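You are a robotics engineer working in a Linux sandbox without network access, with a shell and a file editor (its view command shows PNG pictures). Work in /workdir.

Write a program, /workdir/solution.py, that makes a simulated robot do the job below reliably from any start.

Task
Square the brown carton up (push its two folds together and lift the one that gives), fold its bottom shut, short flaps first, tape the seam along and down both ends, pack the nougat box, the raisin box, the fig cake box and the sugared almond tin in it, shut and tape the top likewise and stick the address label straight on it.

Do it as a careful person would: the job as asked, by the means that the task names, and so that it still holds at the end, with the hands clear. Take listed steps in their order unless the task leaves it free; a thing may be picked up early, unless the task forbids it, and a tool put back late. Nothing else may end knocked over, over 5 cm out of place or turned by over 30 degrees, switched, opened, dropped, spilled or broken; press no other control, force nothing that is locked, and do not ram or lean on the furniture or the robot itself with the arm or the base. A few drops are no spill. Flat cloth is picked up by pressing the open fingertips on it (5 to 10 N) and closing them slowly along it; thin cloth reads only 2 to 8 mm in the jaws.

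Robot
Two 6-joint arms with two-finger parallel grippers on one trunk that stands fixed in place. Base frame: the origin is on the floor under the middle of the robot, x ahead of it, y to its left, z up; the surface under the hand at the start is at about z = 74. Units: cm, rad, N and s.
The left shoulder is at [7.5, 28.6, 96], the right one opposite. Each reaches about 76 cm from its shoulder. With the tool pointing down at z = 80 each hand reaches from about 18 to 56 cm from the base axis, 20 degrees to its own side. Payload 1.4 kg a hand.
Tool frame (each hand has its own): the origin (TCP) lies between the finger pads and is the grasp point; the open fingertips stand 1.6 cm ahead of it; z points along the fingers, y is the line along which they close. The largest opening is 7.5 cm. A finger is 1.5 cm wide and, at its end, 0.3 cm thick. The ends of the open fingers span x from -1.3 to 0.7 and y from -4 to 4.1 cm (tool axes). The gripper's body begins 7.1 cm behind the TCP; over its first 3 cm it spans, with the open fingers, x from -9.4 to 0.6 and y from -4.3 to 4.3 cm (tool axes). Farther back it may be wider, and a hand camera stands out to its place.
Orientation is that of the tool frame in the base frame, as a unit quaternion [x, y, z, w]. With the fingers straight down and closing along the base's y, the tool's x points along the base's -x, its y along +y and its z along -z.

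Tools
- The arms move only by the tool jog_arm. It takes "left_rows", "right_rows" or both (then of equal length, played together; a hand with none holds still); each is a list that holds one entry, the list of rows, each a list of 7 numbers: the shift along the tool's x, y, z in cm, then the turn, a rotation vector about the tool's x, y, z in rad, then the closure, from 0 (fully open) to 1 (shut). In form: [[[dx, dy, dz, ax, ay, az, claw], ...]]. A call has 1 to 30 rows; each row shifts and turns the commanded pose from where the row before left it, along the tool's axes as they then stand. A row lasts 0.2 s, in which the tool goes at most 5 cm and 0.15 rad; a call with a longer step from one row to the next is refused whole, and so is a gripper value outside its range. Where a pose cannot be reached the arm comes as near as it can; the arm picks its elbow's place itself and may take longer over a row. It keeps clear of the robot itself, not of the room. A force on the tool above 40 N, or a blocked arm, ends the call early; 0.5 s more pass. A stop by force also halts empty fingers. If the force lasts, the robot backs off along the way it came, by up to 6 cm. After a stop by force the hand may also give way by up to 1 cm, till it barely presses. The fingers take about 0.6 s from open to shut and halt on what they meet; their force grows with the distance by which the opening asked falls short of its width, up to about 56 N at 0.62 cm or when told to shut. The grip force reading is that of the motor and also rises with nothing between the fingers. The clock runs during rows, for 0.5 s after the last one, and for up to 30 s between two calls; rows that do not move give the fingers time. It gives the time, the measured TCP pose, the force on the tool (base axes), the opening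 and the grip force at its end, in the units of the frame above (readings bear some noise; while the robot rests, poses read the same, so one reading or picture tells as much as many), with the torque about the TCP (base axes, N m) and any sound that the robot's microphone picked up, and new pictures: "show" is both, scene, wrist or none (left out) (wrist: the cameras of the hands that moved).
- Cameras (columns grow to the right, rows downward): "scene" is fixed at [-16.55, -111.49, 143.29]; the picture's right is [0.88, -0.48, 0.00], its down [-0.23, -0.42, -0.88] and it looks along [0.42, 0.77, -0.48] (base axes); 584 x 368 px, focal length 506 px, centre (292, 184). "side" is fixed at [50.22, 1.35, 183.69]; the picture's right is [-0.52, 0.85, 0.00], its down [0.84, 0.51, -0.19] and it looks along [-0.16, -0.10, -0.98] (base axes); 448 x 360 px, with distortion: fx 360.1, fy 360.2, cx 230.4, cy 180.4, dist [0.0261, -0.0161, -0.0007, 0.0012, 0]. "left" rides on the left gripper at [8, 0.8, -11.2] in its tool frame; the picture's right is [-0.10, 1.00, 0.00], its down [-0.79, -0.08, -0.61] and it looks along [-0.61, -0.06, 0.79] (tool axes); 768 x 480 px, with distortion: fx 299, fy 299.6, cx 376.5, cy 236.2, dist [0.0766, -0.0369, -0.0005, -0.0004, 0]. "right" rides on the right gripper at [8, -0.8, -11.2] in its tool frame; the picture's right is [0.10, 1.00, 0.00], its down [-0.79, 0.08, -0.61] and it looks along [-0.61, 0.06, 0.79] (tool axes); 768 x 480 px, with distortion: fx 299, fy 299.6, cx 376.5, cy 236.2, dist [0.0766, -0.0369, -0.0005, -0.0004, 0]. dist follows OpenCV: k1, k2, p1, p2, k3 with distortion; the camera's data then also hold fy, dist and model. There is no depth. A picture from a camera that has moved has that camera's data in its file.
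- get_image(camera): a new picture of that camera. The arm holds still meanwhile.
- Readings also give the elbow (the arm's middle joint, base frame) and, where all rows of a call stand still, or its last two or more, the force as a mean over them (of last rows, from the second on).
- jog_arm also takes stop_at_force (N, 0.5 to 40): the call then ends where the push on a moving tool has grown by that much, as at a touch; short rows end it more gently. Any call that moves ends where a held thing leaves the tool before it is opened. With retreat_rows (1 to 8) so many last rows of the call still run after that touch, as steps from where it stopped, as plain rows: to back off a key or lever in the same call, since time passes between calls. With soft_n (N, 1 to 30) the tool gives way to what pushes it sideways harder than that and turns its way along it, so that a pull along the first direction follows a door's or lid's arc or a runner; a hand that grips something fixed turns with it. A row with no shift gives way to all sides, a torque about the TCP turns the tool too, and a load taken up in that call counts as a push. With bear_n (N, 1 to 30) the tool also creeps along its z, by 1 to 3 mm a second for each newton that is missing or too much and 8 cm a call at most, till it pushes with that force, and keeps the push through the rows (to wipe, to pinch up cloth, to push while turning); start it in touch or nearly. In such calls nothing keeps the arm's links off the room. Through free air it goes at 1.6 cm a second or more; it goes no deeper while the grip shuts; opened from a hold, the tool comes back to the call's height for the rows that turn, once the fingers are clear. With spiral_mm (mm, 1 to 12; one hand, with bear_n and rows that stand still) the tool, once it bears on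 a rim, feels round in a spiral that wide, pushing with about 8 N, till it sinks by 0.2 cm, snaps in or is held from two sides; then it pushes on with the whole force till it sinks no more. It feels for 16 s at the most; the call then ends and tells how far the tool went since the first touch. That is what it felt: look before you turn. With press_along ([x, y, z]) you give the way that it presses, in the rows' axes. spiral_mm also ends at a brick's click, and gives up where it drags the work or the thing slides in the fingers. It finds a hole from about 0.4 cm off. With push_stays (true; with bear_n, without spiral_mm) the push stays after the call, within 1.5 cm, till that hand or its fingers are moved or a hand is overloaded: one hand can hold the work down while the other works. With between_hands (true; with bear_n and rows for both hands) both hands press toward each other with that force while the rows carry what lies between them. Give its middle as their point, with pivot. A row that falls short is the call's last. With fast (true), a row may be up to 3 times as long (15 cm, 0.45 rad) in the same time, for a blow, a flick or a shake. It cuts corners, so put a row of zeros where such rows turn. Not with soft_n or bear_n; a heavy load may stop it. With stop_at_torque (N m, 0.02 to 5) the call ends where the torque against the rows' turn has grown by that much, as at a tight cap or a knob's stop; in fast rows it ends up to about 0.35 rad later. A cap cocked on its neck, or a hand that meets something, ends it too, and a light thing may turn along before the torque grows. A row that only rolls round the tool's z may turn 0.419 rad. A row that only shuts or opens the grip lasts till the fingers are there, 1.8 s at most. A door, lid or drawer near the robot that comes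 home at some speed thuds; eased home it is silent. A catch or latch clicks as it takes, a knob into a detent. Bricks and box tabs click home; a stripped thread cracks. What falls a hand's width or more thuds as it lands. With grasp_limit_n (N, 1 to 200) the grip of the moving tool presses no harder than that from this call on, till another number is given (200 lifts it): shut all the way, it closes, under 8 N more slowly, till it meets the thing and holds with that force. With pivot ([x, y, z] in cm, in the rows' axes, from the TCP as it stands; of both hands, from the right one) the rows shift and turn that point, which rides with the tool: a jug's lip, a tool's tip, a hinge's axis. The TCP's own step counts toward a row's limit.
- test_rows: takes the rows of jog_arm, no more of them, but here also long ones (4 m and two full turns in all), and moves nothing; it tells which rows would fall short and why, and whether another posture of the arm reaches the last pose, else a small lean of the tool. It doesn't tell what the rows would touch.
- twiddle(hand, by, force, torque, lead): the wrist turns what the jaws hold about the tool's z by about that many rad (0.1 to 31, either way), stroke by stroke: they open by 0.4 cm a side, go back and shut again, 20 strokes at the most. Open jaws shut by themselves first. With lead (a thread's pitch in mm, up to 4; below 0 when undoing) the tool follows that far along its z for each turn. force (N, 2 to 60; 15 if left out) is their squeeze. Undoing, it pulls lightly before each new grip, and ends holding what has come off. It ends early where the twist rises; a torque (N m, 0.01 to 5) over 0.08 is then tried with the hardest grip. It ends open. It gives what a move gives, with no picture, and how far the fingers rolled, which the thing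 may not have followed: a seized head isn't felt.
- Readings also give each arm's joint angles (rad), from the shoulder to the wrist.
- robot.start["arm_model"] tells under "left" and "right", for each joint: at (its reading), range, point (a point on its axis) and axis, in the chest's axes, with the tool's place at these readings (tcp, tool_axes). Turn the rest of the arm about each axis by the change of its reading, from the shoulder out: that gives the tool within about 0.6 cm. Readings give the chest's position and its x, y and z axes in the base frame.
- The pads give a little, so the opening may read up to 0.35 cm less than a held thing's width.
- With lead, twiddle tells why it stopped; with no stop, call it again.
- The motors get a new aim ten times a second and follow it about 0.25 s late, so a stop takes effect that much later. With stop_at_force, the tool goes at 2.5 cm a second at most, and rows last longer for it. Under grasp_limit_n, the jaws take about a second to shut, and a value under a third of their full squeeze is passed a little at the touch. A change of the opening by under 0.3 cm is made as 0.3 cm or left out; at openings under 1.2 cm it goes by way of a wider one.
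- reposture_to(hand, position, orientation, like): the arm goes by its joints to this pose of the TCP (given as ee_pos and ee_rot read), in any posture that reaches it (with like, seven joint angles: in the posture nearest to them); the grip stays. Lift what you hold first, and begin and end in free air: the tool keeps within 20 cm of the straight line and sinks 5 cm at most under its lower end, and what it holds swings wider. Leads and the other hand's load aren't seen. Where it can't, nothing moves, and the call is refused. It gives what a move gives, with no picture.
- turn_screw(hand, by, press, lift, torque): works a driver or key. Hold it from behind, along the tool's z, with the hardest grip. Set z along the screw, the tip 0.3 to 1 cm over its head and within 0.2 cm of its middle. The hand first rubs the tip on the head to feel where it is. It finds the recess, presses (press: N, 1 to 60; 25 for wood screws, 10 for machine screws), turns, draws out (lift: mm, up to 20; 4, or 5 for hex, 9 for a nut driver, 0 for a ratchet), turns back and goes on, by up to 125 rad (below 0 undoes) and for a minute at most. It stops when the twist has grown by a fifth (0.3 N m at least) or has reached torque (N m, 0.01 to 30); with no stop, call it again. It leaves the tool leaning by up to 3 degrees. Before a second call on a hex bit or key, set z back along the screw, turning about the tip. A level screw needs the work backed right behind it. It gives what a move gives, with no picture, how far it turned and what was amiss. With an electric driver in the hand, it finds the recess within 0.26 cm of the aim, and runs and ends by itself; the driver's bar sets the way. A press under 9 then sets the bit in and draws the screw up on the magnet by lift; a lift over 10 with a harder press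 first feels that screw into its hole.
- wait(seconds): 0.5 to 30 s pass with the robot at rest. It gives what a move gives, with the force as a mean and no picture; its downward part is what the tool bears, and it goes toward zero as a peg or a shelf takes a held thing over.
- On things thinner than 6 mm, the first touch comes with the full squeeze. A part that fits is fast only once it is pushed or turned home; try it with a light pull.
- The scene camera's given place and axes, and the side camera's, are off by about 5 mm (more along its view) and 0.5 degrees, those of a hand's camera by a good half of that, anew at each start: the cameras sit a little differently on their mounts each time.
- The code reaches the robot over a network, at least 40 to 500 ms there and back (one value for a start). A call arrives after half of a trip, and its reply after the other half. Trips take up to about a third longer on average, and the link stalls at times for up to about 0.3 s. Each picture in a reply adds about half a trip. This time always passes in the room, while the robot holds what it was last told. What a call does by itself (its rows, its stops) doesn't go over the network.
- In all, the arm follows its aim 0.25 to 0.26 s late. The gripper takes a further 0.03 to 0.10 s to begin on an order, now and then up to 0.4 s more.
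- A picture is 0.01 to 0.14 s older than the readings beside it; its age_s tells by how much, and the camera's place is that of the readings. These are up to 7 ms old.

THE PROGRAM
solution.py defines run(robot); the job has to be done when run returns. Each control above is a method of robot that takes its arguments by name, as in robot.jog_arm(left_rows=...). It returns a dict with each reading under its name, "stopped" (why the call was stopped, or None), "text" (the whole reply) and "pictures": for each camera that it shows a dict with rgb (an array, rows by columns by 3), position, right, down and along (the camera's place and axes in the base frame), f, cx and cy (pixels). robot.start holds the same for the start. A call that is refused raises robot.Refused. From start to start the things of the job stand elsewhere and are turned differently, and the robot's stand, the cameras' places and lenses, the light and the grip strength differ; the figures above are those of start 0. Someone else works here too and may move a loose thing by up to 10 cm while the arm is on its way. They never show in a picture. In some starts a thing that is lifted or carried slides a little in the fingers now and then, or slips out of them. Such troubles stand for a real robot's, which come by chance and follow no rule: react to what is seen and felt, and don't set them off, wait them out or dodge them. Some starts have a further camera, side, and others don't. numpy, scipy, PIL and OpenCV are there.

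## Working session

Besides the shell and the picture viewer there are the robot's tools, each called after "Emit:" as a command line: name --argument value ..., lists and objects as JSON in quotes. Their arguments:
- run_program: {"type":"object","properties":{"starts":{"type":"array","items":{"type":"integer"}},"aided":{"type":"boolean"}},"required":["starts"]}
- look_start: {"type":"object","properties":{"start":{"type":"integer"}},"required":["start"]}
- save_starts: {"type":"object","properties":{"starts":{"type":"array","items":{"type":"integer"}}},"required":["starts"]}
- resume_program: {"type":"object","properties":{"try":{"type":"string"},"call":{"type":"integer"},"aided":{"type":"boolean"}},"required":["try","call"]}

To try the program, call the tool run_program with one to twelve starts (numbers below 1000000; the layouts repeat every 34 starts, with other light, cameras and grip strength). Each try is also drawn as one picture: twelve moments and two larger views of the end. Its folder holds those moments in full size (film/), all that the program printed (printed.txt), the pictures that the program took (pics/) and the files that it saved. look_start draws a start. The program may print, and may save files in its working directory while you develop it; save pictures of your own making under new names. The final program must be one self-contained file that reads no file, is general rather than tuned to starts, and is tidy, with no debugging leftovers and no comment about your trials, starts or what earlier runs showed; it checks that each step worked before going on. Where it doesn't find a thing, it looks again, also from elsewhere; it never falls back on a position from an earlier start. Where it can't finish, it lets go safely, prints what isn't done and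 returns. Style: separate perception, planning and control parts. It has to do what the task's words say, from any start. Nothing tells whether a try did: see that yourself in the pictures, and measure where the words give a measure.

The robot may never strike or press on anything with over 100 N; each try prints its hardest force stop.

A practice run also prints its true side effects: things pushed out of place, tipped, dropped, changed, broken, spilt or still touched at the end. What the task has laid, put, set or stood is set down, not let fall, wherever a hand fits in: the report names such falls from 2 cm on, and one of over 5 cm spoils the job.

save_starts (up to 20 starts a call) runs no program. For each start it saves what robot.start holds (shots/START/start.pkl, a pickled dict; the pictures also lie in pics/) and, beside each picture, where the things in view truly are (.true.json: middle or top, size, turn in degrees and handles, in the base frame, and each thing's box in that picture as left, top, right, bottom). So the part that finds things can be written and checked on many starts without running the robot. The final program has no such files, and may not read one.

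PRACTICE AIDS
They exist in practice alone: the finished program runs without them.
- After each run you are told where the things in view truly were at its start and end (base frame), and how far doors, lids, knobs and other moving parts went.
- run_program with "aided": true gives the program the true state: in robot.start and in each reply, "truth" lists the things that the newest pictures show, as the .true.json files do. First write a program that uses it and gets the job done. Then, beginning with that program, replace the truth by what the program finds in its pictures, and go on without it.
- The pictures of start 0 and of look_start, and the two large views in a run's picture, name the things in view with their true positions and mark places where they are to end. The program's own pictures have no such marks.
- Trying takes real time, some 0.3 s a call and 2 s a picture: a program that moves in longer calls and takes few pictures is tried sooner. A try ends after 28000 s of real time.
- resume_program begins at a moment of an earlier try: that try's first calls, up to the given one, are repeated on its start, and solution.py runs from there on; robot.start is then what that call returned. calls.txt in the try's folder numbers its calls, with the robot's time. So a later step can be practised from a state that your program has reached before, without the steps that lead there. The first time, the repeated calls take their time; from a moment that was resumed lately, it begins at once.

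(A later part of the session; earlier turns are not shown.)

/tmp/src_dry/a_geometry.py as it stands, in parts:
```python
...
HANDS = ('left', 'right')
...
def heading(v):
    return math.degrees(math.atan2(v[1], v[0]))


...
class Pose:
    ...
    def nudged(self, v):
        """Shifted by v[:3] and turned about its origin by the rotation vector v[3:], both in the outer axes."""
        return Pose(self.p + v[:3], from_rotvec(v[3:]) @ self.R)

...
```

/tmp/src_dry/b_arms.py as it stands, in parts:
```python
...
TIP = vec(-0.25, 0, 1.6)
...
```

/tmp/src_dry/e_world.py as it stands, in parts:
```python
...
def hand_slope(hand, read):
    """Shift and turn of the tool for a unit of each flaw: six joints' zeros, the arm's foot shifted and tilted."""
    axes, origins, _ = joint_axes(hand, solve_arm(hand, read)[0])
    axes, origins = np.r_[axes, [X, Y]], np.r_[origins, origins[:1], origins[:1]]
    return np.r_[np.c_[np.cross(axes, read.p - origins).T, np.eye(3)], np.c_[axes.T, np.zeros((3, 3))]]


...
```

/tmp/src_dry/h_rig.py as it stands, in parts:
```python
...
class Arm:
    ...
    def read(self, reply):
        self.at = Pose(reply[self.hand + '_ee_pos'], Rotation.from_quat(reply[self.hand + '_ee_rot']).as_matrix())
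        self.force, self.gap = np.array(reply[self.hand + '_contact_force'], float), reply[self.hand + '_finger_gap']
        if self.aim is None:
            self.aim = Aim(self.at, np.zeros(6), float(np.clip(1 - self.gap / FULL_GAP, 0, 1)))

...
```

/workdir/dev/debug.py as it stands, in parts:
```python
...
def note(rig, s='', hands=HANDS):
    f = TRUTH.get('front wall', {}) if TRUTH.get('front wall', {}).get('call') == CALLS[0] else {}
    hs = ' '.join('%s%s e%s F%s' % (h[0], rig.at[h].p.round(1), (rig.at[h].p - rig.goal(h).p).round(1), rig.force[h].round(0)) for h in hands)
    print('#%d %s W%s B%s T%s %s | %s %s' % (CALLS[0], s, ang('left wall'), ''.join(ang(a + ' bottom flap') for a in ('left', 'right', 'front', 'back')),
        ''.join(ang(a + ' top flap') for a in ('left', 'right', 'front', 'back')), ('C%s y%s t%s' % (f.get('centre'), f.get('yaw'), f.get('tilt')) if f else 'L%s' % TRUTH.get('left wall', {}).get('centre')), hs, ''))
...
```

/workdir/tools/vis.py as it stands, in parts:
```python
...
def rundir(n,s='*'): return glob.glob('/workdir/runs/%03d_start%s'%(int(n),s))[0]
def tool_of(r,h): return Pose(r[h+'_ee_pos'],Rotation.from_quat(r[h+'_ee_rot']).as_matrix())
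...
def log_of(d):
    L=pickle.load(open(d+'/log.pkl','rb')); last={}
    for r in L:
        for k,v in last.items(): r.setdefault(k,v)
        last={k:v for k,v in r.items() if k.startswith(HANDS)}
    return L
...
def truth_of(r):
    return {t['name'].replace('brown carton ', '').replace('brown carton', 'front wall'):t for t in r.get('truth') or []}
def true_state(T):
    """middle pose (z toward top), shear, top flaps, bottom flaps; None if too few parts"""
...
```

```bash
cd /workdir; ls runs/107_start38 | head -50; cat runs/107_start38/trace.txt | cut -c1-200 | head -80; cat tools/crack.py
```

```text
c060_left.json
c060_left.png
c061_right.json
c061_right.png
c062_scene.json
c062_scene.png
c063_side.json
c063_side.png
c074_left.json
c074_left.png
c075_right.json
c075_right.png
c076_scene.json
c076_scene.png
c077_side.json
c077_side.png
c080_left.json
c080_left.png
c081_right.json
c081_right.png
c082_scene.json
c082_scene.png
c083_side.json
c083_side.png
c131_left.json
c131_left.png
c132_right.json
c132_right.png
c133_scene.json
c133_scene.png
c134_side.json
c134_side.png
c146_left.json
c146_left.png
c147_right.json
c147_right.png
c148_scene.json
c148_scene.png
c149_side.json
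c149_side.png
c152_left.json
c152_left.png
c153_right.json
c153_right.png
c154_scene.json
c154_scene.png
c155_side.json
c155_side.png
c203_left.json
c203_left.png
#57 == mark 2 sim 0 real 92
#57 >> square the carton up
#63 see carton lrss [46.2 -13.4 23.3] -> [46.2 -13.4 23.2] 131 0.77 TRUE [46.4 -13 74.6] z-axis 24/0 sh 88 T[0 0 -0 nan] B[0 0 -0 0] 0s
#77 see carton lrss [49.3 -11.7 0 ] -> [49 -12.9 -0.2] 144 0.80 TRUE [49.2 -12.6 74.6] z-axis 0/-0 sh 88 T[0 nan -0 nan] B[0 0 -0 0] 0s
#83 see carton lrss [49 -12.9 -0.2] -> [48.9 -12.9 -0.2] 142 0.81 TRUE [49.2 -12.6 74.6] z-axis 0/-0 sh 88 T[0 nan -0 nan] B[0 0 -0 0] 0s
#134 see carton lrss [48.9 -12.9 -0.2 77 ] -> [49.3 -13 -2.7 88.6] 131 0.84 TRUE [49.6 -12.7 74.6] z-axis -2/-0 sh 88 T[nan 0 -0 0] B[-0 -0 1 -0] 0s
#137 TROUBLE the flat carton has not opened raise_wall:2206 square:2181 insist:2069 TRUE [49.6 -12.7 74.7] z-axis -3/0 sh 88 T[0 0 nan 0] B[-0 -0 1 -0]
#137 RETRY after None
#149 see carton lrss [49.3 -13 -2.7 88.6] -> [49.3 -13.1 -2.9 88.4] 195 0.82 TRUE [49.6 -12.7 74.6] z-axis -2/-0 sh 88 T[nan 0 -0 nan] B[-0 -0 1 nan] 0s
#155 see carton lrss [49.3 -13.1 -2.9] -> [49.3 -13.1 -2.8] 139 0.82 TRUE [49.6 -12.7 74.6] z-axis -2/-0 sh 88 T[0 nan -0 nan] B[-0 -0 1 -0] 0s
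#206 see carton lrss [49.3 -13.1 -2.8 77 ] -> [49.7 -13 -3.9 78.7] 121 0.76 TRUE [50 -12.5 75.7] z-axis -4/0 sh 80 T[nan 0 -0 nan] B[-0 -1 1 -0] 0s
#219 see carton lrss [49.7 -13 -3.9 78.7] -> [53.2 -19.2 7.3 -10.9] 69 0.42 TRUE [52 -9.7 82.5] z-axis 9/8 sh -14 T[nan -1 -0 nan] B[1 -2 0 5] 13s
#220 == mark 3 sim 362 real 344
#220 >> stand it bottom up
#227 see carton lrss [53.2 -19.2 7.3 -10.9] -> NONE TRUE [54.8 -30 81.9] z-axis -27/0 sh -0 T[nan -1 nan 0] B[1 -3 -0 1] 3s
#233 see carton lrss [53.2 -19.2 7.3 -10.9] -> NONE TRUE [54.8 -30 81.9] z-axis -27/0 sh -0 T[nan -1 -0 nan] B[1 -3 -0 1] 3s
#239 see carton lrss [53.2 -19.2 7.3 -10.9] -> NONE TRUE [54.8 -30 81.9] z-axis -27/0 sh -0 T[nan -1 -0 nan] B[1 -3 -0 1] 3s
#245 see carton lrss [53.2 -19.2 7.3 -10.9] -> NONE TRUE [54.8 -30 81.9] z-axis -27/0 sh -0 T[nan -1 -0 nan] B[1 -3 -0 1] 3s
#251 see carton lrss [53.2 -19.2 7.3 -10.9] -> NONE TRUE [54.8 -30 81.9] z-axis -27/0 sh -0 T[4 -1 nan nan] B[1 -3 -0 1] 3s
#257 see carton lrss [53.2 -19.2 7.3 -10.9] -> NONE TRUE [54.8 -30 81.9] z-axis -27/0 sh -0 T[nan -1 -0 nan] B[1 -3 -0 1] 2s
#263 see carton lrss [53.2 -19.2 7.3 -10.9] -> NONE TRUE [54.8 -30 81.9] z-axis -27/0 sh -0 T[nan -1 -0 0] B[nan -3 -0 1] 3s
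#269 see carton lrss [53.2 -19.2 7.3 -10.9] -> NONE TRUE [54.8 -30 81.9] z-axis -27/0 sh -0 T[4 -1 nan nan] B[1 -3 -0 1] 3s
#269 TROUBLE the left hand cannot reach its place seek:2021 approach:2124 roll_up:2232 TRUE [54.8 -30 81.9] z-axis -27/0 sh -0 T[4 -1 nan nan] B[1 -3 -0 1]
#274 see carton lrss [53.2 -19.2 7.3 -10.9] -> NONE TRUE [54.8 -30 81.9] z-axis -27/0 sh -0 T[nan -1 nan nan] B[1 -3 -0 1] 3s
#274 RETRY after None
#280 !! right row 1 (row 1: joint 4 at its end (1 is at the shoulder); short by 0.7 cm and 0.017 rad) back_off:2103 insist:2073 run:2813
#280 TROUBLE a hand fell short of its goal back_off:2103 insist:2073 run:2813 TRUE [54.8 -30 81.9] z-axis -27/0 sh -0 T[nan -1 -0 nan] B[1 -3 -0 1]
#286 see carton lrss [53.2 -19.2 7.3 -10.9] -> NONE TRUE [54.8 -30 81.9] z-axis -27/0 sh -0 T[nan -1 -0 nan] B[1 -3 -0 1] 3s
#292 see carton lrss [53.2 -19.2 7.3 -10.9] -> NONE TRUE [54.8 -30 81.9] z-axis -27/0 sh -0 T[nan -1 -0 nan] B[1 -3 -0 1] 3s
#298 see carton lrss [53.2 -19.2 7.3 -10.9] -> NONE TRUE [54.8 -30 81.9] z-axis -27/0 sh -0 T[nan -1 -0 nan] B[1 -3 -0 1] 3s
#304 see carton lrss [53.2 -19.2 7.3 -10.9] -> NONE TRUE [54.8 -30 81.9] z-axis -27/0 sh -0 T[4 -1 nan nan] B[1 -3 -0 1] 4s
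#310 see carton lrss [53.2 -19.2 7.3 -10.9] -> NONE TRUE [54.8 -30 81.9] z-axis -27/0 sh -0 T[nan -1 -0 nan] B[1 -3 -0 1] 3s
#316 see carton lrss [53.2 -19.2 7.3 -10.9] -> NONE TRUE [54.8 -30 81.9] z-axis -27/0 sh -0 T[nan -1 -0 nan] B[nan -3 -0 1] 3s
#322 see carton lrss [53.2 -19.2 7.3 -10.9] -> NONE TRUE [54.8 -30 81.9] z-axis -27/0 sh -0 T[4 -1 nan nan] B[1 -3 -0 1] 3s
#322 TROUBLE the left hand cannot reach its place seek:2021 insist:2074 run:2813 TRUE [54.8 -30 81.9] z-axis -27/0 sh -0 T[4 -1 nan nan] B[1 -3 -0 1]
#327 see carton lrss [53.2 -19.2 7.3 -10.9] -> NONE TRUE [54.8 -30 81.9] z-axis -27/0 sh -0 T[nan -1 nan nan] B[1 -3 -0 1] 3s
#327 END 3 stand it bottom up Trouble('the carton is not to be seen') run:2813 insist:2074 seek:2024
#327 == mark end sim 551 real 562
exec(open('/workdir/tools/vis.py').read())
d=rundir(*sys.argv[1].split('_')); L=log_of(d); np.set_printoptions(precision=2)
for r in L:
    if int(sys.argv[2])<=r['call']<=int(sys.argv[3]) and r['name']!='get_image' and 'crack' in r['where']:
        T=truth_of(r); st=true_state(T); o=''
        if st: M=st[0]; F=on_table(*M.p[:2],heading(M.R[:,2])); o=' c%s y%.1f sh%.0f'%(M.p[:2],F.yaw,st[1])
        for h,own in (('left',Squaring.LOWER_TIP),('right',Squaring.RIGHT_TIP)):
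            if h+'_rows' in r['args']:
                t=tool_of(r,h); t=t.nudged(hand_slope(h,t)@r['flaws'][h]); o=' %s%s F%s'%(h[0],F.inv()@(t@own),np.round(r[h+'_contact_force']).astype(int))+o
        print(r['call'],o.replace('[ ','[').replace('  ',' '))
```

```bash
cd /workdir; cat tools/calls.py; python3 tools/calls.py 107 200 227 lr | cut -c1-260
```

```text
# calls.py run a b [hand]: the log between two calls
exec(open('/workdir/tools/vis.py').read())
d=rundir(*sys.argv[1].split('_')); L=log_of(d); hs=[h for h in HANDS if len(sys.argv)<5 or h[0] in sys.argv[4]]
np.set_printoptions(precision=1)
for r in L:
    if int(sys.argv[2])<=r['call']<=int(sys.argv[3]) and r['name']!='get_image':
        o=[]
        for h in hs:
            if h+'_rows' in r['args'] or len(hs)==1:
                t=tool_of(r,h); t=t.nudged(hand_slope(h,t)@r['flaws'][h])
                o.append('%s tip%s e%s F%s g%.1f'%(h[0],t@TIP-Z*74,r['err'][h],np.round(r[h+'_contact_force']).astype(int),r[h+'_finger_gap']))
        print(r['call'],' '.join(w for w in r['where'].split()[:2]),' '.join(o).replace('[ ','[').replace('  ',' ').replace('. ',' '),r.get('heard') or '')
200 crack:2198 square:2179 l tip[38.4 -1.6 7.9] e[0 0.1 0.2] F[0 0 0] g7.5 
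201 approach:2122 raise_wall:2205 r tip[39.5 -32.4  1.8] e[0 -0 -0.] F[-2 1 1] g0.0 
202 approach:2122 raise_wall:2205 l tip[35.5 -7.1 1.2] e[0 0.2 0.2] F[1 -1 0] g3.0 
207 approach:2127 raise_wall:2205 l tip[35.9 -6.3 0.8] e[0.2 -0.2 0.6] F[0 -2 0] g0.0 r tip[39.4 -32.1  1.6] e[0.2 -0  0.2] F[1 0 -1] g0.0 
208 approach:2127 raise_wall:2205 l tip[36.1 -6.4 1.3] e[0.1 -0.2 0.1] F[0 0 0] g0.0 r tip[39.3 -32.1  1.5] e[0.3 -0.1 0.2] F[-1 0 -1] g0.0 
209 approach:2127 raise_wall:2205 l tip[36.2 -6.7 1.5] e[-0.1 0.1 -0.1] F[1 1 -1] g0.0 r tip[39.7 -32.2  1.7] e[-0.1 0  0 ] F[0 0 0] g0.0 
210 raise_wall:2208 square:2181 l tip[38.9 -7  0 ] e[0.3 0.2 0.4] F[-1 1 9] g0.0 
211 raise_wall:2209 square:2181 r tip[48.5 -17.4 13.7] e[0.2 0.4 -1.5] F[-4 -4 4] g0.0 
212 raise_wall:2212 square:2181 r tip[48.8 -6.1 10.5] e[0.5 -1.5 -2.3] F[-5 -2 7] g0.0 
213 raise_wall:2213 square:2181 r tip[46.6 -20.3 15.2] e[-1.2 -0.5 -2.9] F[2 1 5] g0.0 
214 raise_wall:2212 square:2181 r tip[50.1 -7 10.5] e[-0.8 -0.7 -2.2] F[-2 -3 5] g0.0 
215 raise_wall:2213 square:2181 r tip[46.3 -20.2 14.5] e[-0.9 -0.7 -2.3] F[3 0 3] g0.0 
220 raise_wall:2218 square:2181 l tip[34.6 -6.7 6.6] e[-0.1 0.2 0 ] F[1 -1 -1] g0.0 
221 approach:2122 roll_up:2232 l tip[38.1 -1.3 7.3] e[0.1 0.2 0.2] F[0 0 -1] g3.4 
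222 approach:2122 roll_up:2232 r tip[49.8 -34.6 11.3] e[-0.4 -0.2 -0.6] F[1 0 0] g3.4 
223 approach:2122 roll_up:2232 r tip[41 -23.2  7.3] e[0.1 -0.1 0.2] F[-1 -1 0] g3.4 
```

```bash
cd /workdir; python3 tools/crack.py 107 84 130 | cut -c1-150 | tail -n 30; echo; python3 tools/crack.py 107 156 202 | cut -c1-150 | tail -n 22; ls runs/107_start38 | grep -v '^c[0-9]'; ls runs/107_start38/film
```

```text
99  l[-12.99 10.68  0.42] F[0 2 0] c[49.19 -12.57] y0.2 sh88
100  l[-12.8  10.73  0.43] F[-1 1 0] c[49.19 -12.57] y0.2 sh88
101  l[-12.49 10.78  0.45] F[-1 1 1] c[49.19 -12.57] y0.2 sh88
102  l[-12.17 10.86  0.37] F[-1 0 1] c[49.19 -12.57] y0.2 sh88
103  l[-12.04 10.97  0.38] F[0 2 1] c[49.21 -12.6 ] y-0.0 sh88
104  l[-12.04 10.71  0.5 ] F[-1 1 1] c[49.35 -12.6 ] y-0.8 sh88
105  l[-12.04 10.48 -0.06] F[-3 0 12] c[49.53 -12.7 ] y-2.1 sh88
106  r[-8.7 -20.61  1.32] F[0 0 0] c[49.53 -12.7 ] y-2.1 sh88
107  r[-8.68 -20.63  1.2 ] F[-1 1 1] c[49.53 -12.7 ] y-2.1 sh88
108  r[-8.79 -20.6  0.92] F[0 0 1] c[49.53 -12.7 ] y-2.1 sh88
109  r[-8.9 -20.62  0.67] F[0 0 0] c[49.53 -12.7 ] y-2.1 sh88
110  r[-8.94 -20.67  0.36] F[-1 1 0] c[49.53 -12.7 ] y-2.1 sh88
111  r[-8.78 -20.71  0.1 ] F[-1 1 0] c[49.53 -12.7 ] y-2.1 sh88
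112  r[-8.75 -20.77 -0.08] F[-2 2 2] c[49.53 -12.7 ] y-2.1 sh88
113  r[-8.75 -20.77 -0.09] F[-2 1 2] c[49.53 -12.7 ] y-2.1 sh88
114  r[-8.74 -20.75 -0.1 ] F[-2 1 5] c[49.54 -12.7 ] y-2.2 sh88
115  r[-8.11 -20.81  0.55] F[-2 1 2] c[49.55 -12.71] y-2.2 sh88
116  r[-8.41 -20.67  0.14] F[0 0 1] c[49.55 -12.71] y-2.2 sh88
117  r[-8.41 -20.47  0.12] F[1 -1 0] c[49.55 -12.71] y-2.2 sh88
118  r[-8.54 -20.08  0.07] F[1 0 -1] c[49.55 -12.71] y-2.2 sh88
119  r[-8.52 -19.85  0.2 ] F[1 0 0] c[49.55 -12.71] y-2.2 sh88
120  r[-8.5 -19.6  0.21] F[1 0 0] c[49.55 -12.71] y-2.2 sh88
121  r[-8.6 -19.28  0.28] F[1 -1 -1] c[49.55 -12.71] y-2.2 sh88
122  r[-8.55 -18.88  0.27] F[2 -1 -1] c[49.55 -12.71] y-2.2 sh88
123  r[-8.56 -18.85  0.21] F[2 -2 0] c[49.55 -12.71] y-2.2 sh88
124  r[-8.56 -18.84  0.18] F[2 -3 -1] c[49.55 -12.71] y-2.2 sh88
125  r[-8.62 -18.7  0.53] F[0 -4 0] c[49.56 -12.7 ] y-2.2 sh87
126  r[-8.6 -15.53  8.27] F[0 -1 0] c[49.57 -12.7 ] y-2.1 sh88
127  r[-8.53 -20.77  1.64] F[-1 0 0] c[49.57 -12.7 ] y-2.1 sh88
128  l[-14.61 10.17  5.02] F[0 -1 0] c[49.59 -12.7 ] y-2.4 sh88

179  r[-8.89 -20.74  1.31] F[-1 1 1] c[49.87 -12.77] y-4.1 sh88
180  r[-8.9 -20.73  1.09] F[-1 -1 0] c[49.87 -12.77] y-4.1 sh88
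181  r[-8.92 -20.77  0.86] F[0 0 1] c[49.87 -12.77] y-4.1 sh88
182  r[-8.91 -20.77  0.54] F[0 0 1] c[49.87 -12.77] y-4.1 sh88
183  r[-8.9 -20.71  0.28] F[0 0 1] c[49.87 -12.77] y-4.1 sh88
184  r[-8.85 -20.74 -0. ] F[1 0 0] c[49.87 -12.78] y-4.2 sh88
185  r[-8.86 -20.74 -0.16] F[1 0 2] c[49.87 -12.78] y-4.2 sh88
186  r[-8.86 -20.71 -0.17] F[0 -1 5] c[49.87 -12.79] y-4.2 sh88
187  r[-8.92 -20.64  0.16] F[0 0 0] c[49.87 -12.79] y-4.2 sh88
188  r[-8.94 -20.54  0.1 ] F[0 0 0] c[49.87 -12.79] y-4.2 sh88
189  r[-8.9 -20.15  0.06] F[1 0 1] c[49.87 -12.79] y-4.2 sh88
190  r[-8.99 -19.77 -0.01] F[1 0 -1] c[49.87 -12.79] y-4.2 sh88
191  r[-9.07 -19.63  0.02] F[1 -2 -1] c[49.87 -12.79] y-4.2 sh88
192  r[-9.04 -19.33  0.19] F[1 0 -1] c[49.87 -12.79] y-4.2 sh88
193  r[-9.06 -18.91  0.28] F[1 -1 0] c[49.87 -12.79] y-4.2 sh88
194  r[-9.05 -18.89  0.23] F[2 -1 -1] c[49.87 -12.79] y-4.2 sh88
195  r[-9.02 -18.83  0.11] F[1 -2 0] c[49.87 -12.79] y-4.2 sh88
196  r[-9.  -18.8  0.06] F[0 -2 1] c[49.87 -12.79] y-4.2 sh88
197  r[-9.12 -18.69  0.34] F[-2 -4 -1] c[49.9 -12.76] y-4.1 sh87
198  r[-9.23 -17.45  7.48] F[0 -2 -2] c[50.09 -11.5 ] y-3.9 sh58
199  r[-9.16 -20.73  1.59] F[-1 1 0] c[50.  -12.55] y-3.9 sh80
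200  l[-14.46 10.13  4.83] F[0 0 0] c[49.99 -12.55] y-3.8 sh80
calls.txt
film
film.png
fit063.pkl
fit077.pkl
fit083.pkl
fit134.pkl
fit149.pkl
fit155.pkl
fit206.pkl
fit219.pkl
fit227.pkl
fit233.pkl
fit239.pkl
fit245.pkl
fit251.pkl
fit257.pkl
fit263.pkl
fit269.pkl
fit274.pkl
fit286.pkl
fit292.pkl
fit298.pkl
fit304.pkl
fit310.pkl
fit316.pkl
fit322.pkl
fit327.pkl
log.pkl
pics
printed.txt
solution.py
states.pkl
trace.txt
00_0s.png
01_59s.png
02_95s.png
03_143s.png
04_188s.png
05_248s.png
06_332s.png
07_409s.png
08_459s.png
09_503s.png
10_535s.png
11_552s.png
```

```bash
cd /workdir; cat tools/vis.py | head -80; python3 - <<'E'
from PIL import Image
d='runs/107_start38/'
import glob
fs=[d+f for f in ['c216_left.png','c217_right.png','c218_scene.png','c219_side.png','c226_scene.png','c227_side.png']]
import os
print([os.path.exists(f) for f in fs])
W=Image.new('RGB',(1536,1200))
pos=[(0,0),(768,0),(0,480),(600,480),(0,850),(600,850)]
for f,p in zip(fs,pos):
    W.paste(Image.open(f),p)
W.save('view/a.png')
E
```

```text
import sys,json,glob,pickle,time,os
os.environ.setdefault('OPENBLAS_NUM_THREADS','1')
for _f in sorted(glob.glob('/workdir/src/[a-z]_*.py')): exec(compile(open(_f).read(),_f,'exec'))
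np.set_printoptions(precision=2,suppress=True,linewidth=200)
def rundir(n,s='*'): return glob.glob('/workdir/runs/%03d_start%s'%(int(n),s))[0]
def tool_of(r,h): return Pose(r[h+'_ee_pos'],Rotation.from_quat(r[h+'_ee_rot']).as_matrix())
def load(path,reply):
    p=json.load(open(path+'.json')); p['rgb']=cv2.imread(path+'.png')[:,:,::-1].copy()
    v=View(path.split('_')[-1],p); v.rgb=p['rgb']; v.tool=tool_of(reply,v.name) if v.name in HANDS else None
    v.arms=[b for h in HANDS for b in arm_blocks(h,tool_of(reply,h),reply[h+'_finger_gap'])]
    return v
def things(s):
    T={}
    for f in [f for k in range(s%34,1000,34) for f in glob.glob('/workdir/shots/%d/pics/*.true.json'%k)]:
        j=json.load(open(f))
        for t in (j if isinstance(j,list) else j['things']): T[t['name']]=t
    return T
def draw(view,e,found=None,scale=1,hid=True):
    im=cv2.resize(view.rgb[:,:,::-1],None,fx=scale,fy=scale,interpolation=cv2.INTER_CUBIC)
    if hid:
        g=np.stack(np.meshgrid(np.arange(im.shape[1]),np.arange(im.shape[0])),-1)/scale
        m=view.hidden(g,np.median(e.distance) if len(e.distance) else 200); im[m,0]=np.minimum(im[m,0].astype(int)+70,255)
    for i,(u,a,o) in enumerate(zip(e.uv,e.along,e.outer)):
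        f=1 if found is None else found[i]
        col=((0,255,0) if o else (255,255,0)) if f>0.35 else ((0,0,255) if o else (255,0,255))
        cv2.line(im,*[tuple((((u+k*a+0.5)*scale-0.5)*16).round().astype(int).tolist()) for k in (-.3,.3)],col,1,cv2.LINE_AA,4)
    return im
def sheet(ims,cols,s=1,path='/workdir/view/a.png'):
    w,h=int(ims[0].shape[1]*s),int(ims[0].shape[0]*s)
    ims=[cv2.resize(i,(w,h),interpolation=cv2.INTER_AREA) for i in ims]
    while len(ims)%cols: ims.append(ims[0]*0)
    cv2.imwrite(path,np.vstack([np.hstack(ims[i:i+cols]) for i in range(0,len(ims),cols)]))
def text(im,s): cv2.putText(im,s,(4,20),0,.7,(0,255,255),2); return im
def log_of(d):
    L=pickle.load(open(d+'/log.pkl','rb')); last={}
    for r in L:
        for k,v in last.items(): r.setdefault(k,v)
        last={k:v for k,v in r.items() if k.startswith(HANDS)}
    return L
def start_views(s):
    r=pickle.load(open('/workdir/shots/%d/start.pkl'%s,'rb')); V={}
    for n,p in r['pictures'].items():
        v=V[n]=View(n,p); v.tool=tool_of(r,n) if n in HANDS else None; v.rgb=p['rgb']; v.arms=[b for h in HANDS for b in arm_blocks(h,tool_of(r,h),r[h+'_finger_gap'])]
    return r,V
def true_flat(T):
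    t=T['brown carton back wall']; return on_table(*t['centre'][:2],heading(-np.array(t['axis'])))@Pose((0,4,0))
def true_blocks(T):
    b=lying_carton(true_flat(T)@Pose(Y*3.5))
    if 'address label' in T: t=T['address label']; b+=feeder_blocks(on_table(*t['centre'][:2],t['yaw']+90))
    for n in GOODS:
        if n in T: b+=goods_blocks(n,on_table(*T[n]['centre'][:2],T[n]['yaw']))
    return b
def truth_of(r):
    return {t['name'].replace('brown carton ', '').replace('brown carton', 'front wall'):t for t in r.get('truth') or []}
def true_state(T):
    """middle pose (z toward top), shear, top flaps, bottom flaps; None if too few parts"""
    th=next((T[k]['now'] for k in ('left wall','right wall') if k in T),None)
    if th is None: return None
    cs=cos_sin; d=vec(-cs(th)[0],cs(th)[1],0); n=vec(cs(th)[1],cs(th)[0],0)
    mid={'front':(vec(0,-7.5,0),-Y),'back':(vec(0,-7.5,0)+15*d,Y),'left':(vec(11,-7.5,0)+7.5*d,n),'right':(vec(-11,-7.5,0)+7.5*d,-n)}
    a,b=[],[]
    for w,(c,out) in mid.items():
        if w+' wall' in T: a.append(c); b.append(T[w+' wall']['centre'])
        for end,sg in (('bottom',-1),('top',1)):
            t=T.get('%s %s flap'%(w,end))
            if t:
                co,si=cs(t['now']); a.append(c+Z*sg*((4.8 if w in('front','back') else 4.4)+3.75*co)-out*3.75*si); b.append(t['centre'])
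    if len(a)<4: return None
    a,b=np.array(a),np.array(b,float); R=Rotation.align_vectors(b-b.mean(0),a-a.mean(0))[0].as_matrix(); K=Pose(b.mean(0)-R@a.mean(0),R)
    fl=lambda end:np.array([T.get('%s %s flap'%(w,end),{}).get('now',np.nan) for w in ('left','back','right','front')])
    return K@Pose((-7.5*cs(th)[0],-7.5+7.5*cs(th)[1],0)),90-th,fl('top'),fl('bottom')
def upright(st):
    """x,y,yaw,shear,upper flaps; height; lower flaps"""
    M,sh,top,bot=st
    if M.R[2,2]>0.97: return np.r_[M.p[:2],M.yaw,sh,top],M.p[2]-74,bot
    if M.R[2,2]<-0.97: return np.r_[M.p[:2],M.yaw,-sh,bot[[0,3,2,1]]],M.p[2]-74,top[[0,3,2,1]]

def oracle(s,goods=True):
    """a world with the true layout"""
    S=pickle.load(open('/workdir/tools/surv_s.pkl','rb'))[s%34]; T=things(s); W=World()
[True, True, True, True, True, True]
```

View /workdir/view/a.png

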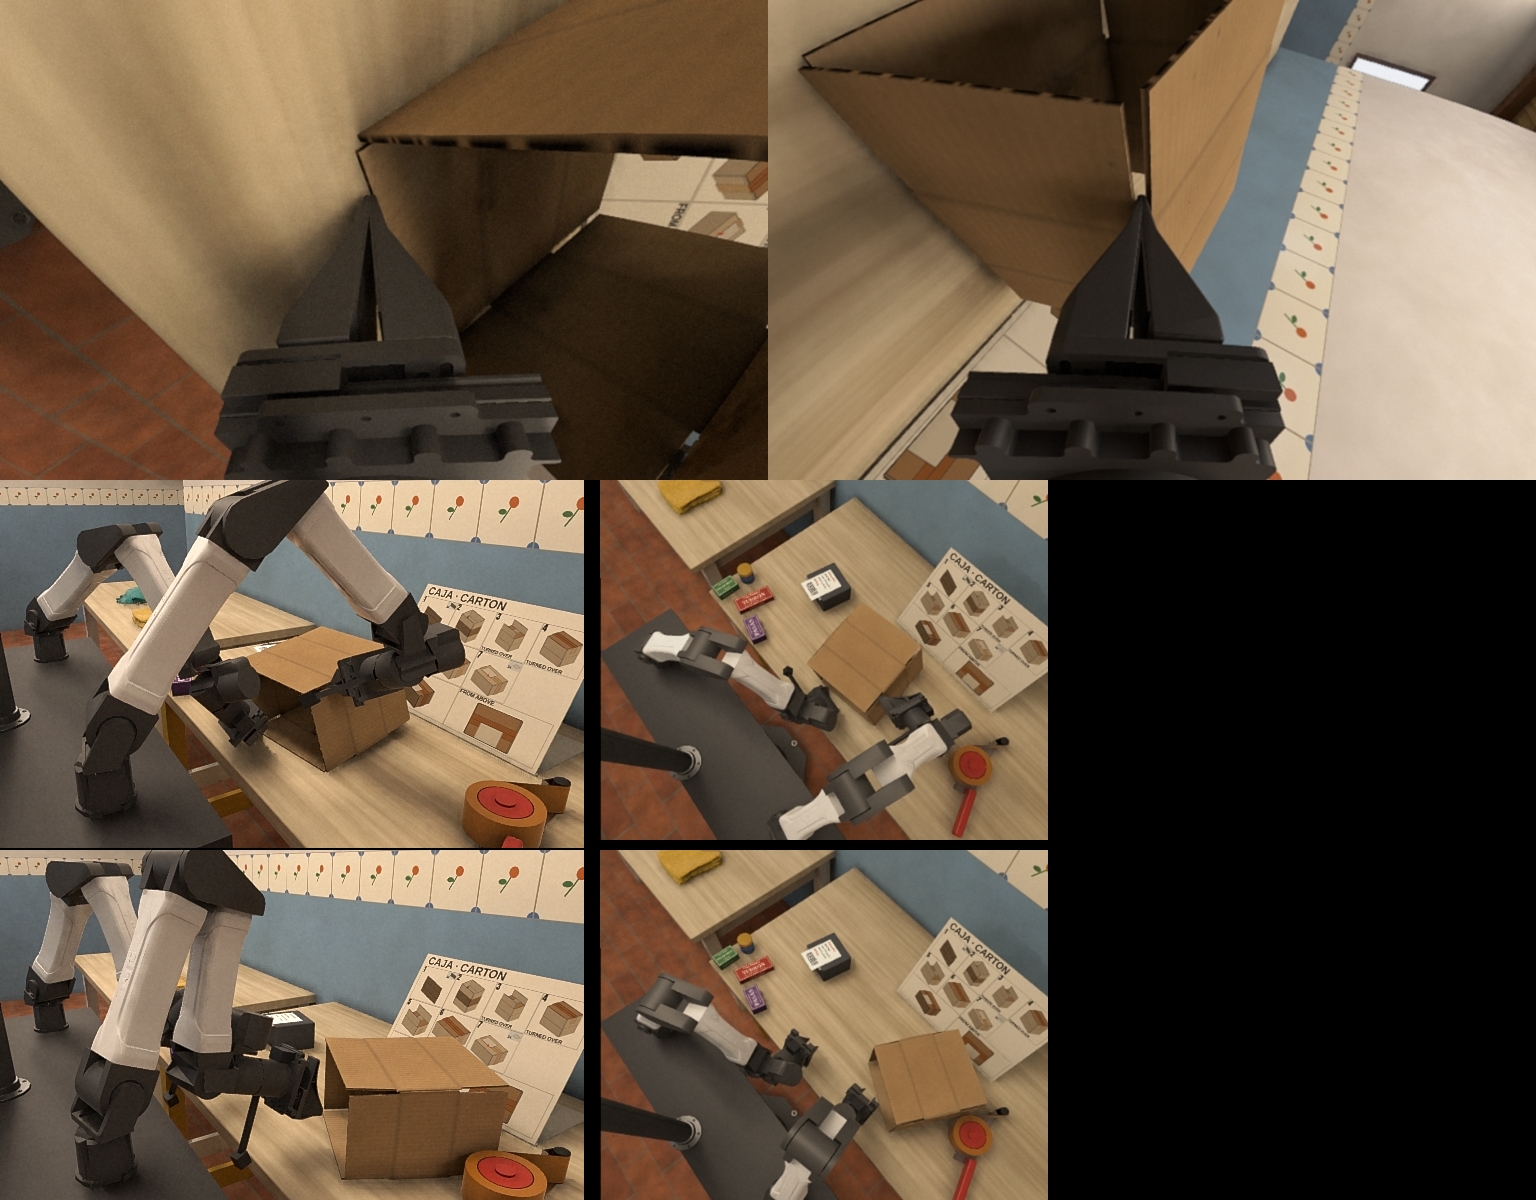

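```bash
cd /workdir; cat > tools/rel.py <<'E'
# rel.py run a b: fingertips (TIP) in the frame of the lying carton's fold, per call
exec(open('/workdir/tools/vis.py').read())
d=rundir(*sys.argv[1].split('_')); L=log_of(d); np.set_printoptions(precision=1)
for r in L:
    if int(sys.argv[2])<=r['call']<=int(sys.argv[3]) and r['name']!='get_image':
        T=truth_of(r); st=true_state(T); o=''
        if st:
            M=st[0]; o=' c%s y%.1f/%.0f sh%.0f'%(M.p-Z*74,heading(M.R[:,2]),math.degrees(math.asin(M.R[2,2])),st[1])
        for h in HANDS:
            if h+'_rows' in r['args']:
                t=tool_of(r,h); t=t.nudged(hand_slope(h,t)@r['flaws'][h]); o=' %s%s e%s F%s'%(h[0],t@TIP-Z*74,r['err'][h],np.round(r[h+'_contact_force']).astype(int))+o
        print(r['call'],r['where'].split()[0],o.replace('[ ','[').replace('  ',' '))
E
python3 tools/rel.py 107 207 223; ls runs | tail -n 12; python3 tools/rel.py 105 0 400 | grep raise_wall | head -20; python3 tools/rel.py 103 0 400 | grep raise_wall | head; python3 tools/rel.py 102 0 400 | grep raise_wall | head
```

```text
207 approach:2127  r[39.4 -32.1  1.6] e[0.2 -0.  0.2] F[1 0 -1] l[35.9 -6.3 0.8] e[0.2 -0.2 0.6] F[0 -2 0] c[50. -12.5  1.7] y-3.9/-0 sh80
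208 approach:2127  r[39.3 -32.1  1.5] e[0.3 -0.1 0.2] F[-1 0 -1] l[36.1 -6.4 1.3] e[0.1 -0.2 0.1] F[0 0 0] c[50. -12.5  1.7] y-3.9/-0 sh80
209 approach:2127  r[39.7 -32.2  1.7] e[-0.1 0.  0. ] F[0 0 0] l[36.2 -6.7 1.5] e[-0.1 0.1 -0.1] F[1 1 -1] c[50. -12.5  1.8] y-3.8/0 sh80
210 raise_wall:2208  l[38.9 -7.  0. ] e[0.3 0.2 0.4] F[-1 1 9] c[50.5 -12.7  1.5] y-4.9/-0 sh82
211 raise_wall:2209  r[48.5 -17.4 13.7] e[0.2 0.4 -1.5] F[-4 -4 4] c[51.6 -0.9 7.2] y20.0/-0 sh25
212 raise_wall:2212  r[48.8 -6.1 10.5] e[0.5 -1.5 -2.3] F[-5 -2 7] c[52.2 2.  6. ] y22.9/4 sh-45
213 raise_wall:2213  r[46.6 -20.3 15.2] e[-1.2 -0.5 -2.9] F[2 1 5] c[51.3 -8.4 10.1] y16.6/16 sh-10
214 raise_wall:2212  r[50.1 -7. 10.5] e[-0.8 -0.7 -2.2] F[-2 -3 5] c[55.2 -0.1 5.7] y9.9/0 sh-45
215 raise_wall:2213  r[46.3 -20.2 14.5] e[-0.9 -0.7 -2.3] F[3 0 3] c[52. -9.6 8.5] y9.0/8 sh-14
220 raise_wall:2218  l[34.6 -6.7 6.6] e[-0.1 0.2 0. ] F[1 -1 -1] c[51.7 -10.2  7.9] y6.6/2 sh-14
221 approach:2122  l[38.1 -1.3 7.3] e[0.1 0.2 0.2] F[0 0 -1] c[51.6 -10.2  7.9] y6.6/3 sh-14
222 approach:2122  r[49.8 -34.6 11.3] e[-0.4 -0.2 -0.6] F[1 0 0] c[59.8 -26.5  6.2] y-1.3/3 sh-42
223 approach:2122  r[41. -23.2  7.3] e[0.1 -0.1 0.2] F[-1 -1 0] c[54.8 -30.  7.9] y-26.8/0 sh-0
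097_start35
097_start42
098_start42
099_start42
100_start42
101_start42
102_start42
103_start42
104_start42
105_start42
106_start38
107_start38
121 raise_wall:2127  l[39.7 -3.7 -0.2] e[0.3 0.3 0.6] F[-1 -1 8] c[50.2 -11.3  1.5] y-14.4/-1 sh81
122 raise_wall:2128  r[47.7 -15.5 11.9] e[-0.1 0.5 0.3] F[-3 -1 0] c[52.1 -4.4 7.8] y-13.4/-0 sh5
123 raise_wall:2131  r[49.8 -6.5 8.6] e[0.  0.6 -0.3] F[-3 -5 2] c[53.5 1.5 5.6] y-13.2/0 sh-45
124 raise_wall:2132  r[43.7 -18.4 11.9] e[0. 0. 0.3] F[1 0 -1] c[52.1 -4.5 7.8] y-13.2/0 sh6
125 raise_wall:2131  r[49.8 -6.4 8.6] e[-0.  0.5 -0.3] F[-2 -4 4] c[53.5 1.5 5.6] y-13.1/0 sh-45
126 raise_wall:2132  r[43.7 -18.4 11.9] e[0. 0. 0.3] F[1 0 -1] c[52.3 -3.7 7.9] y-13.1/-0 sh0
131 raise_wall:2137  l[35.6 -2.6 6.7] e[-0.1 0.2 -0.1] F[0 -2 0] c[52.3 -3.7 7.9] y-13.1/-0 sh0
```

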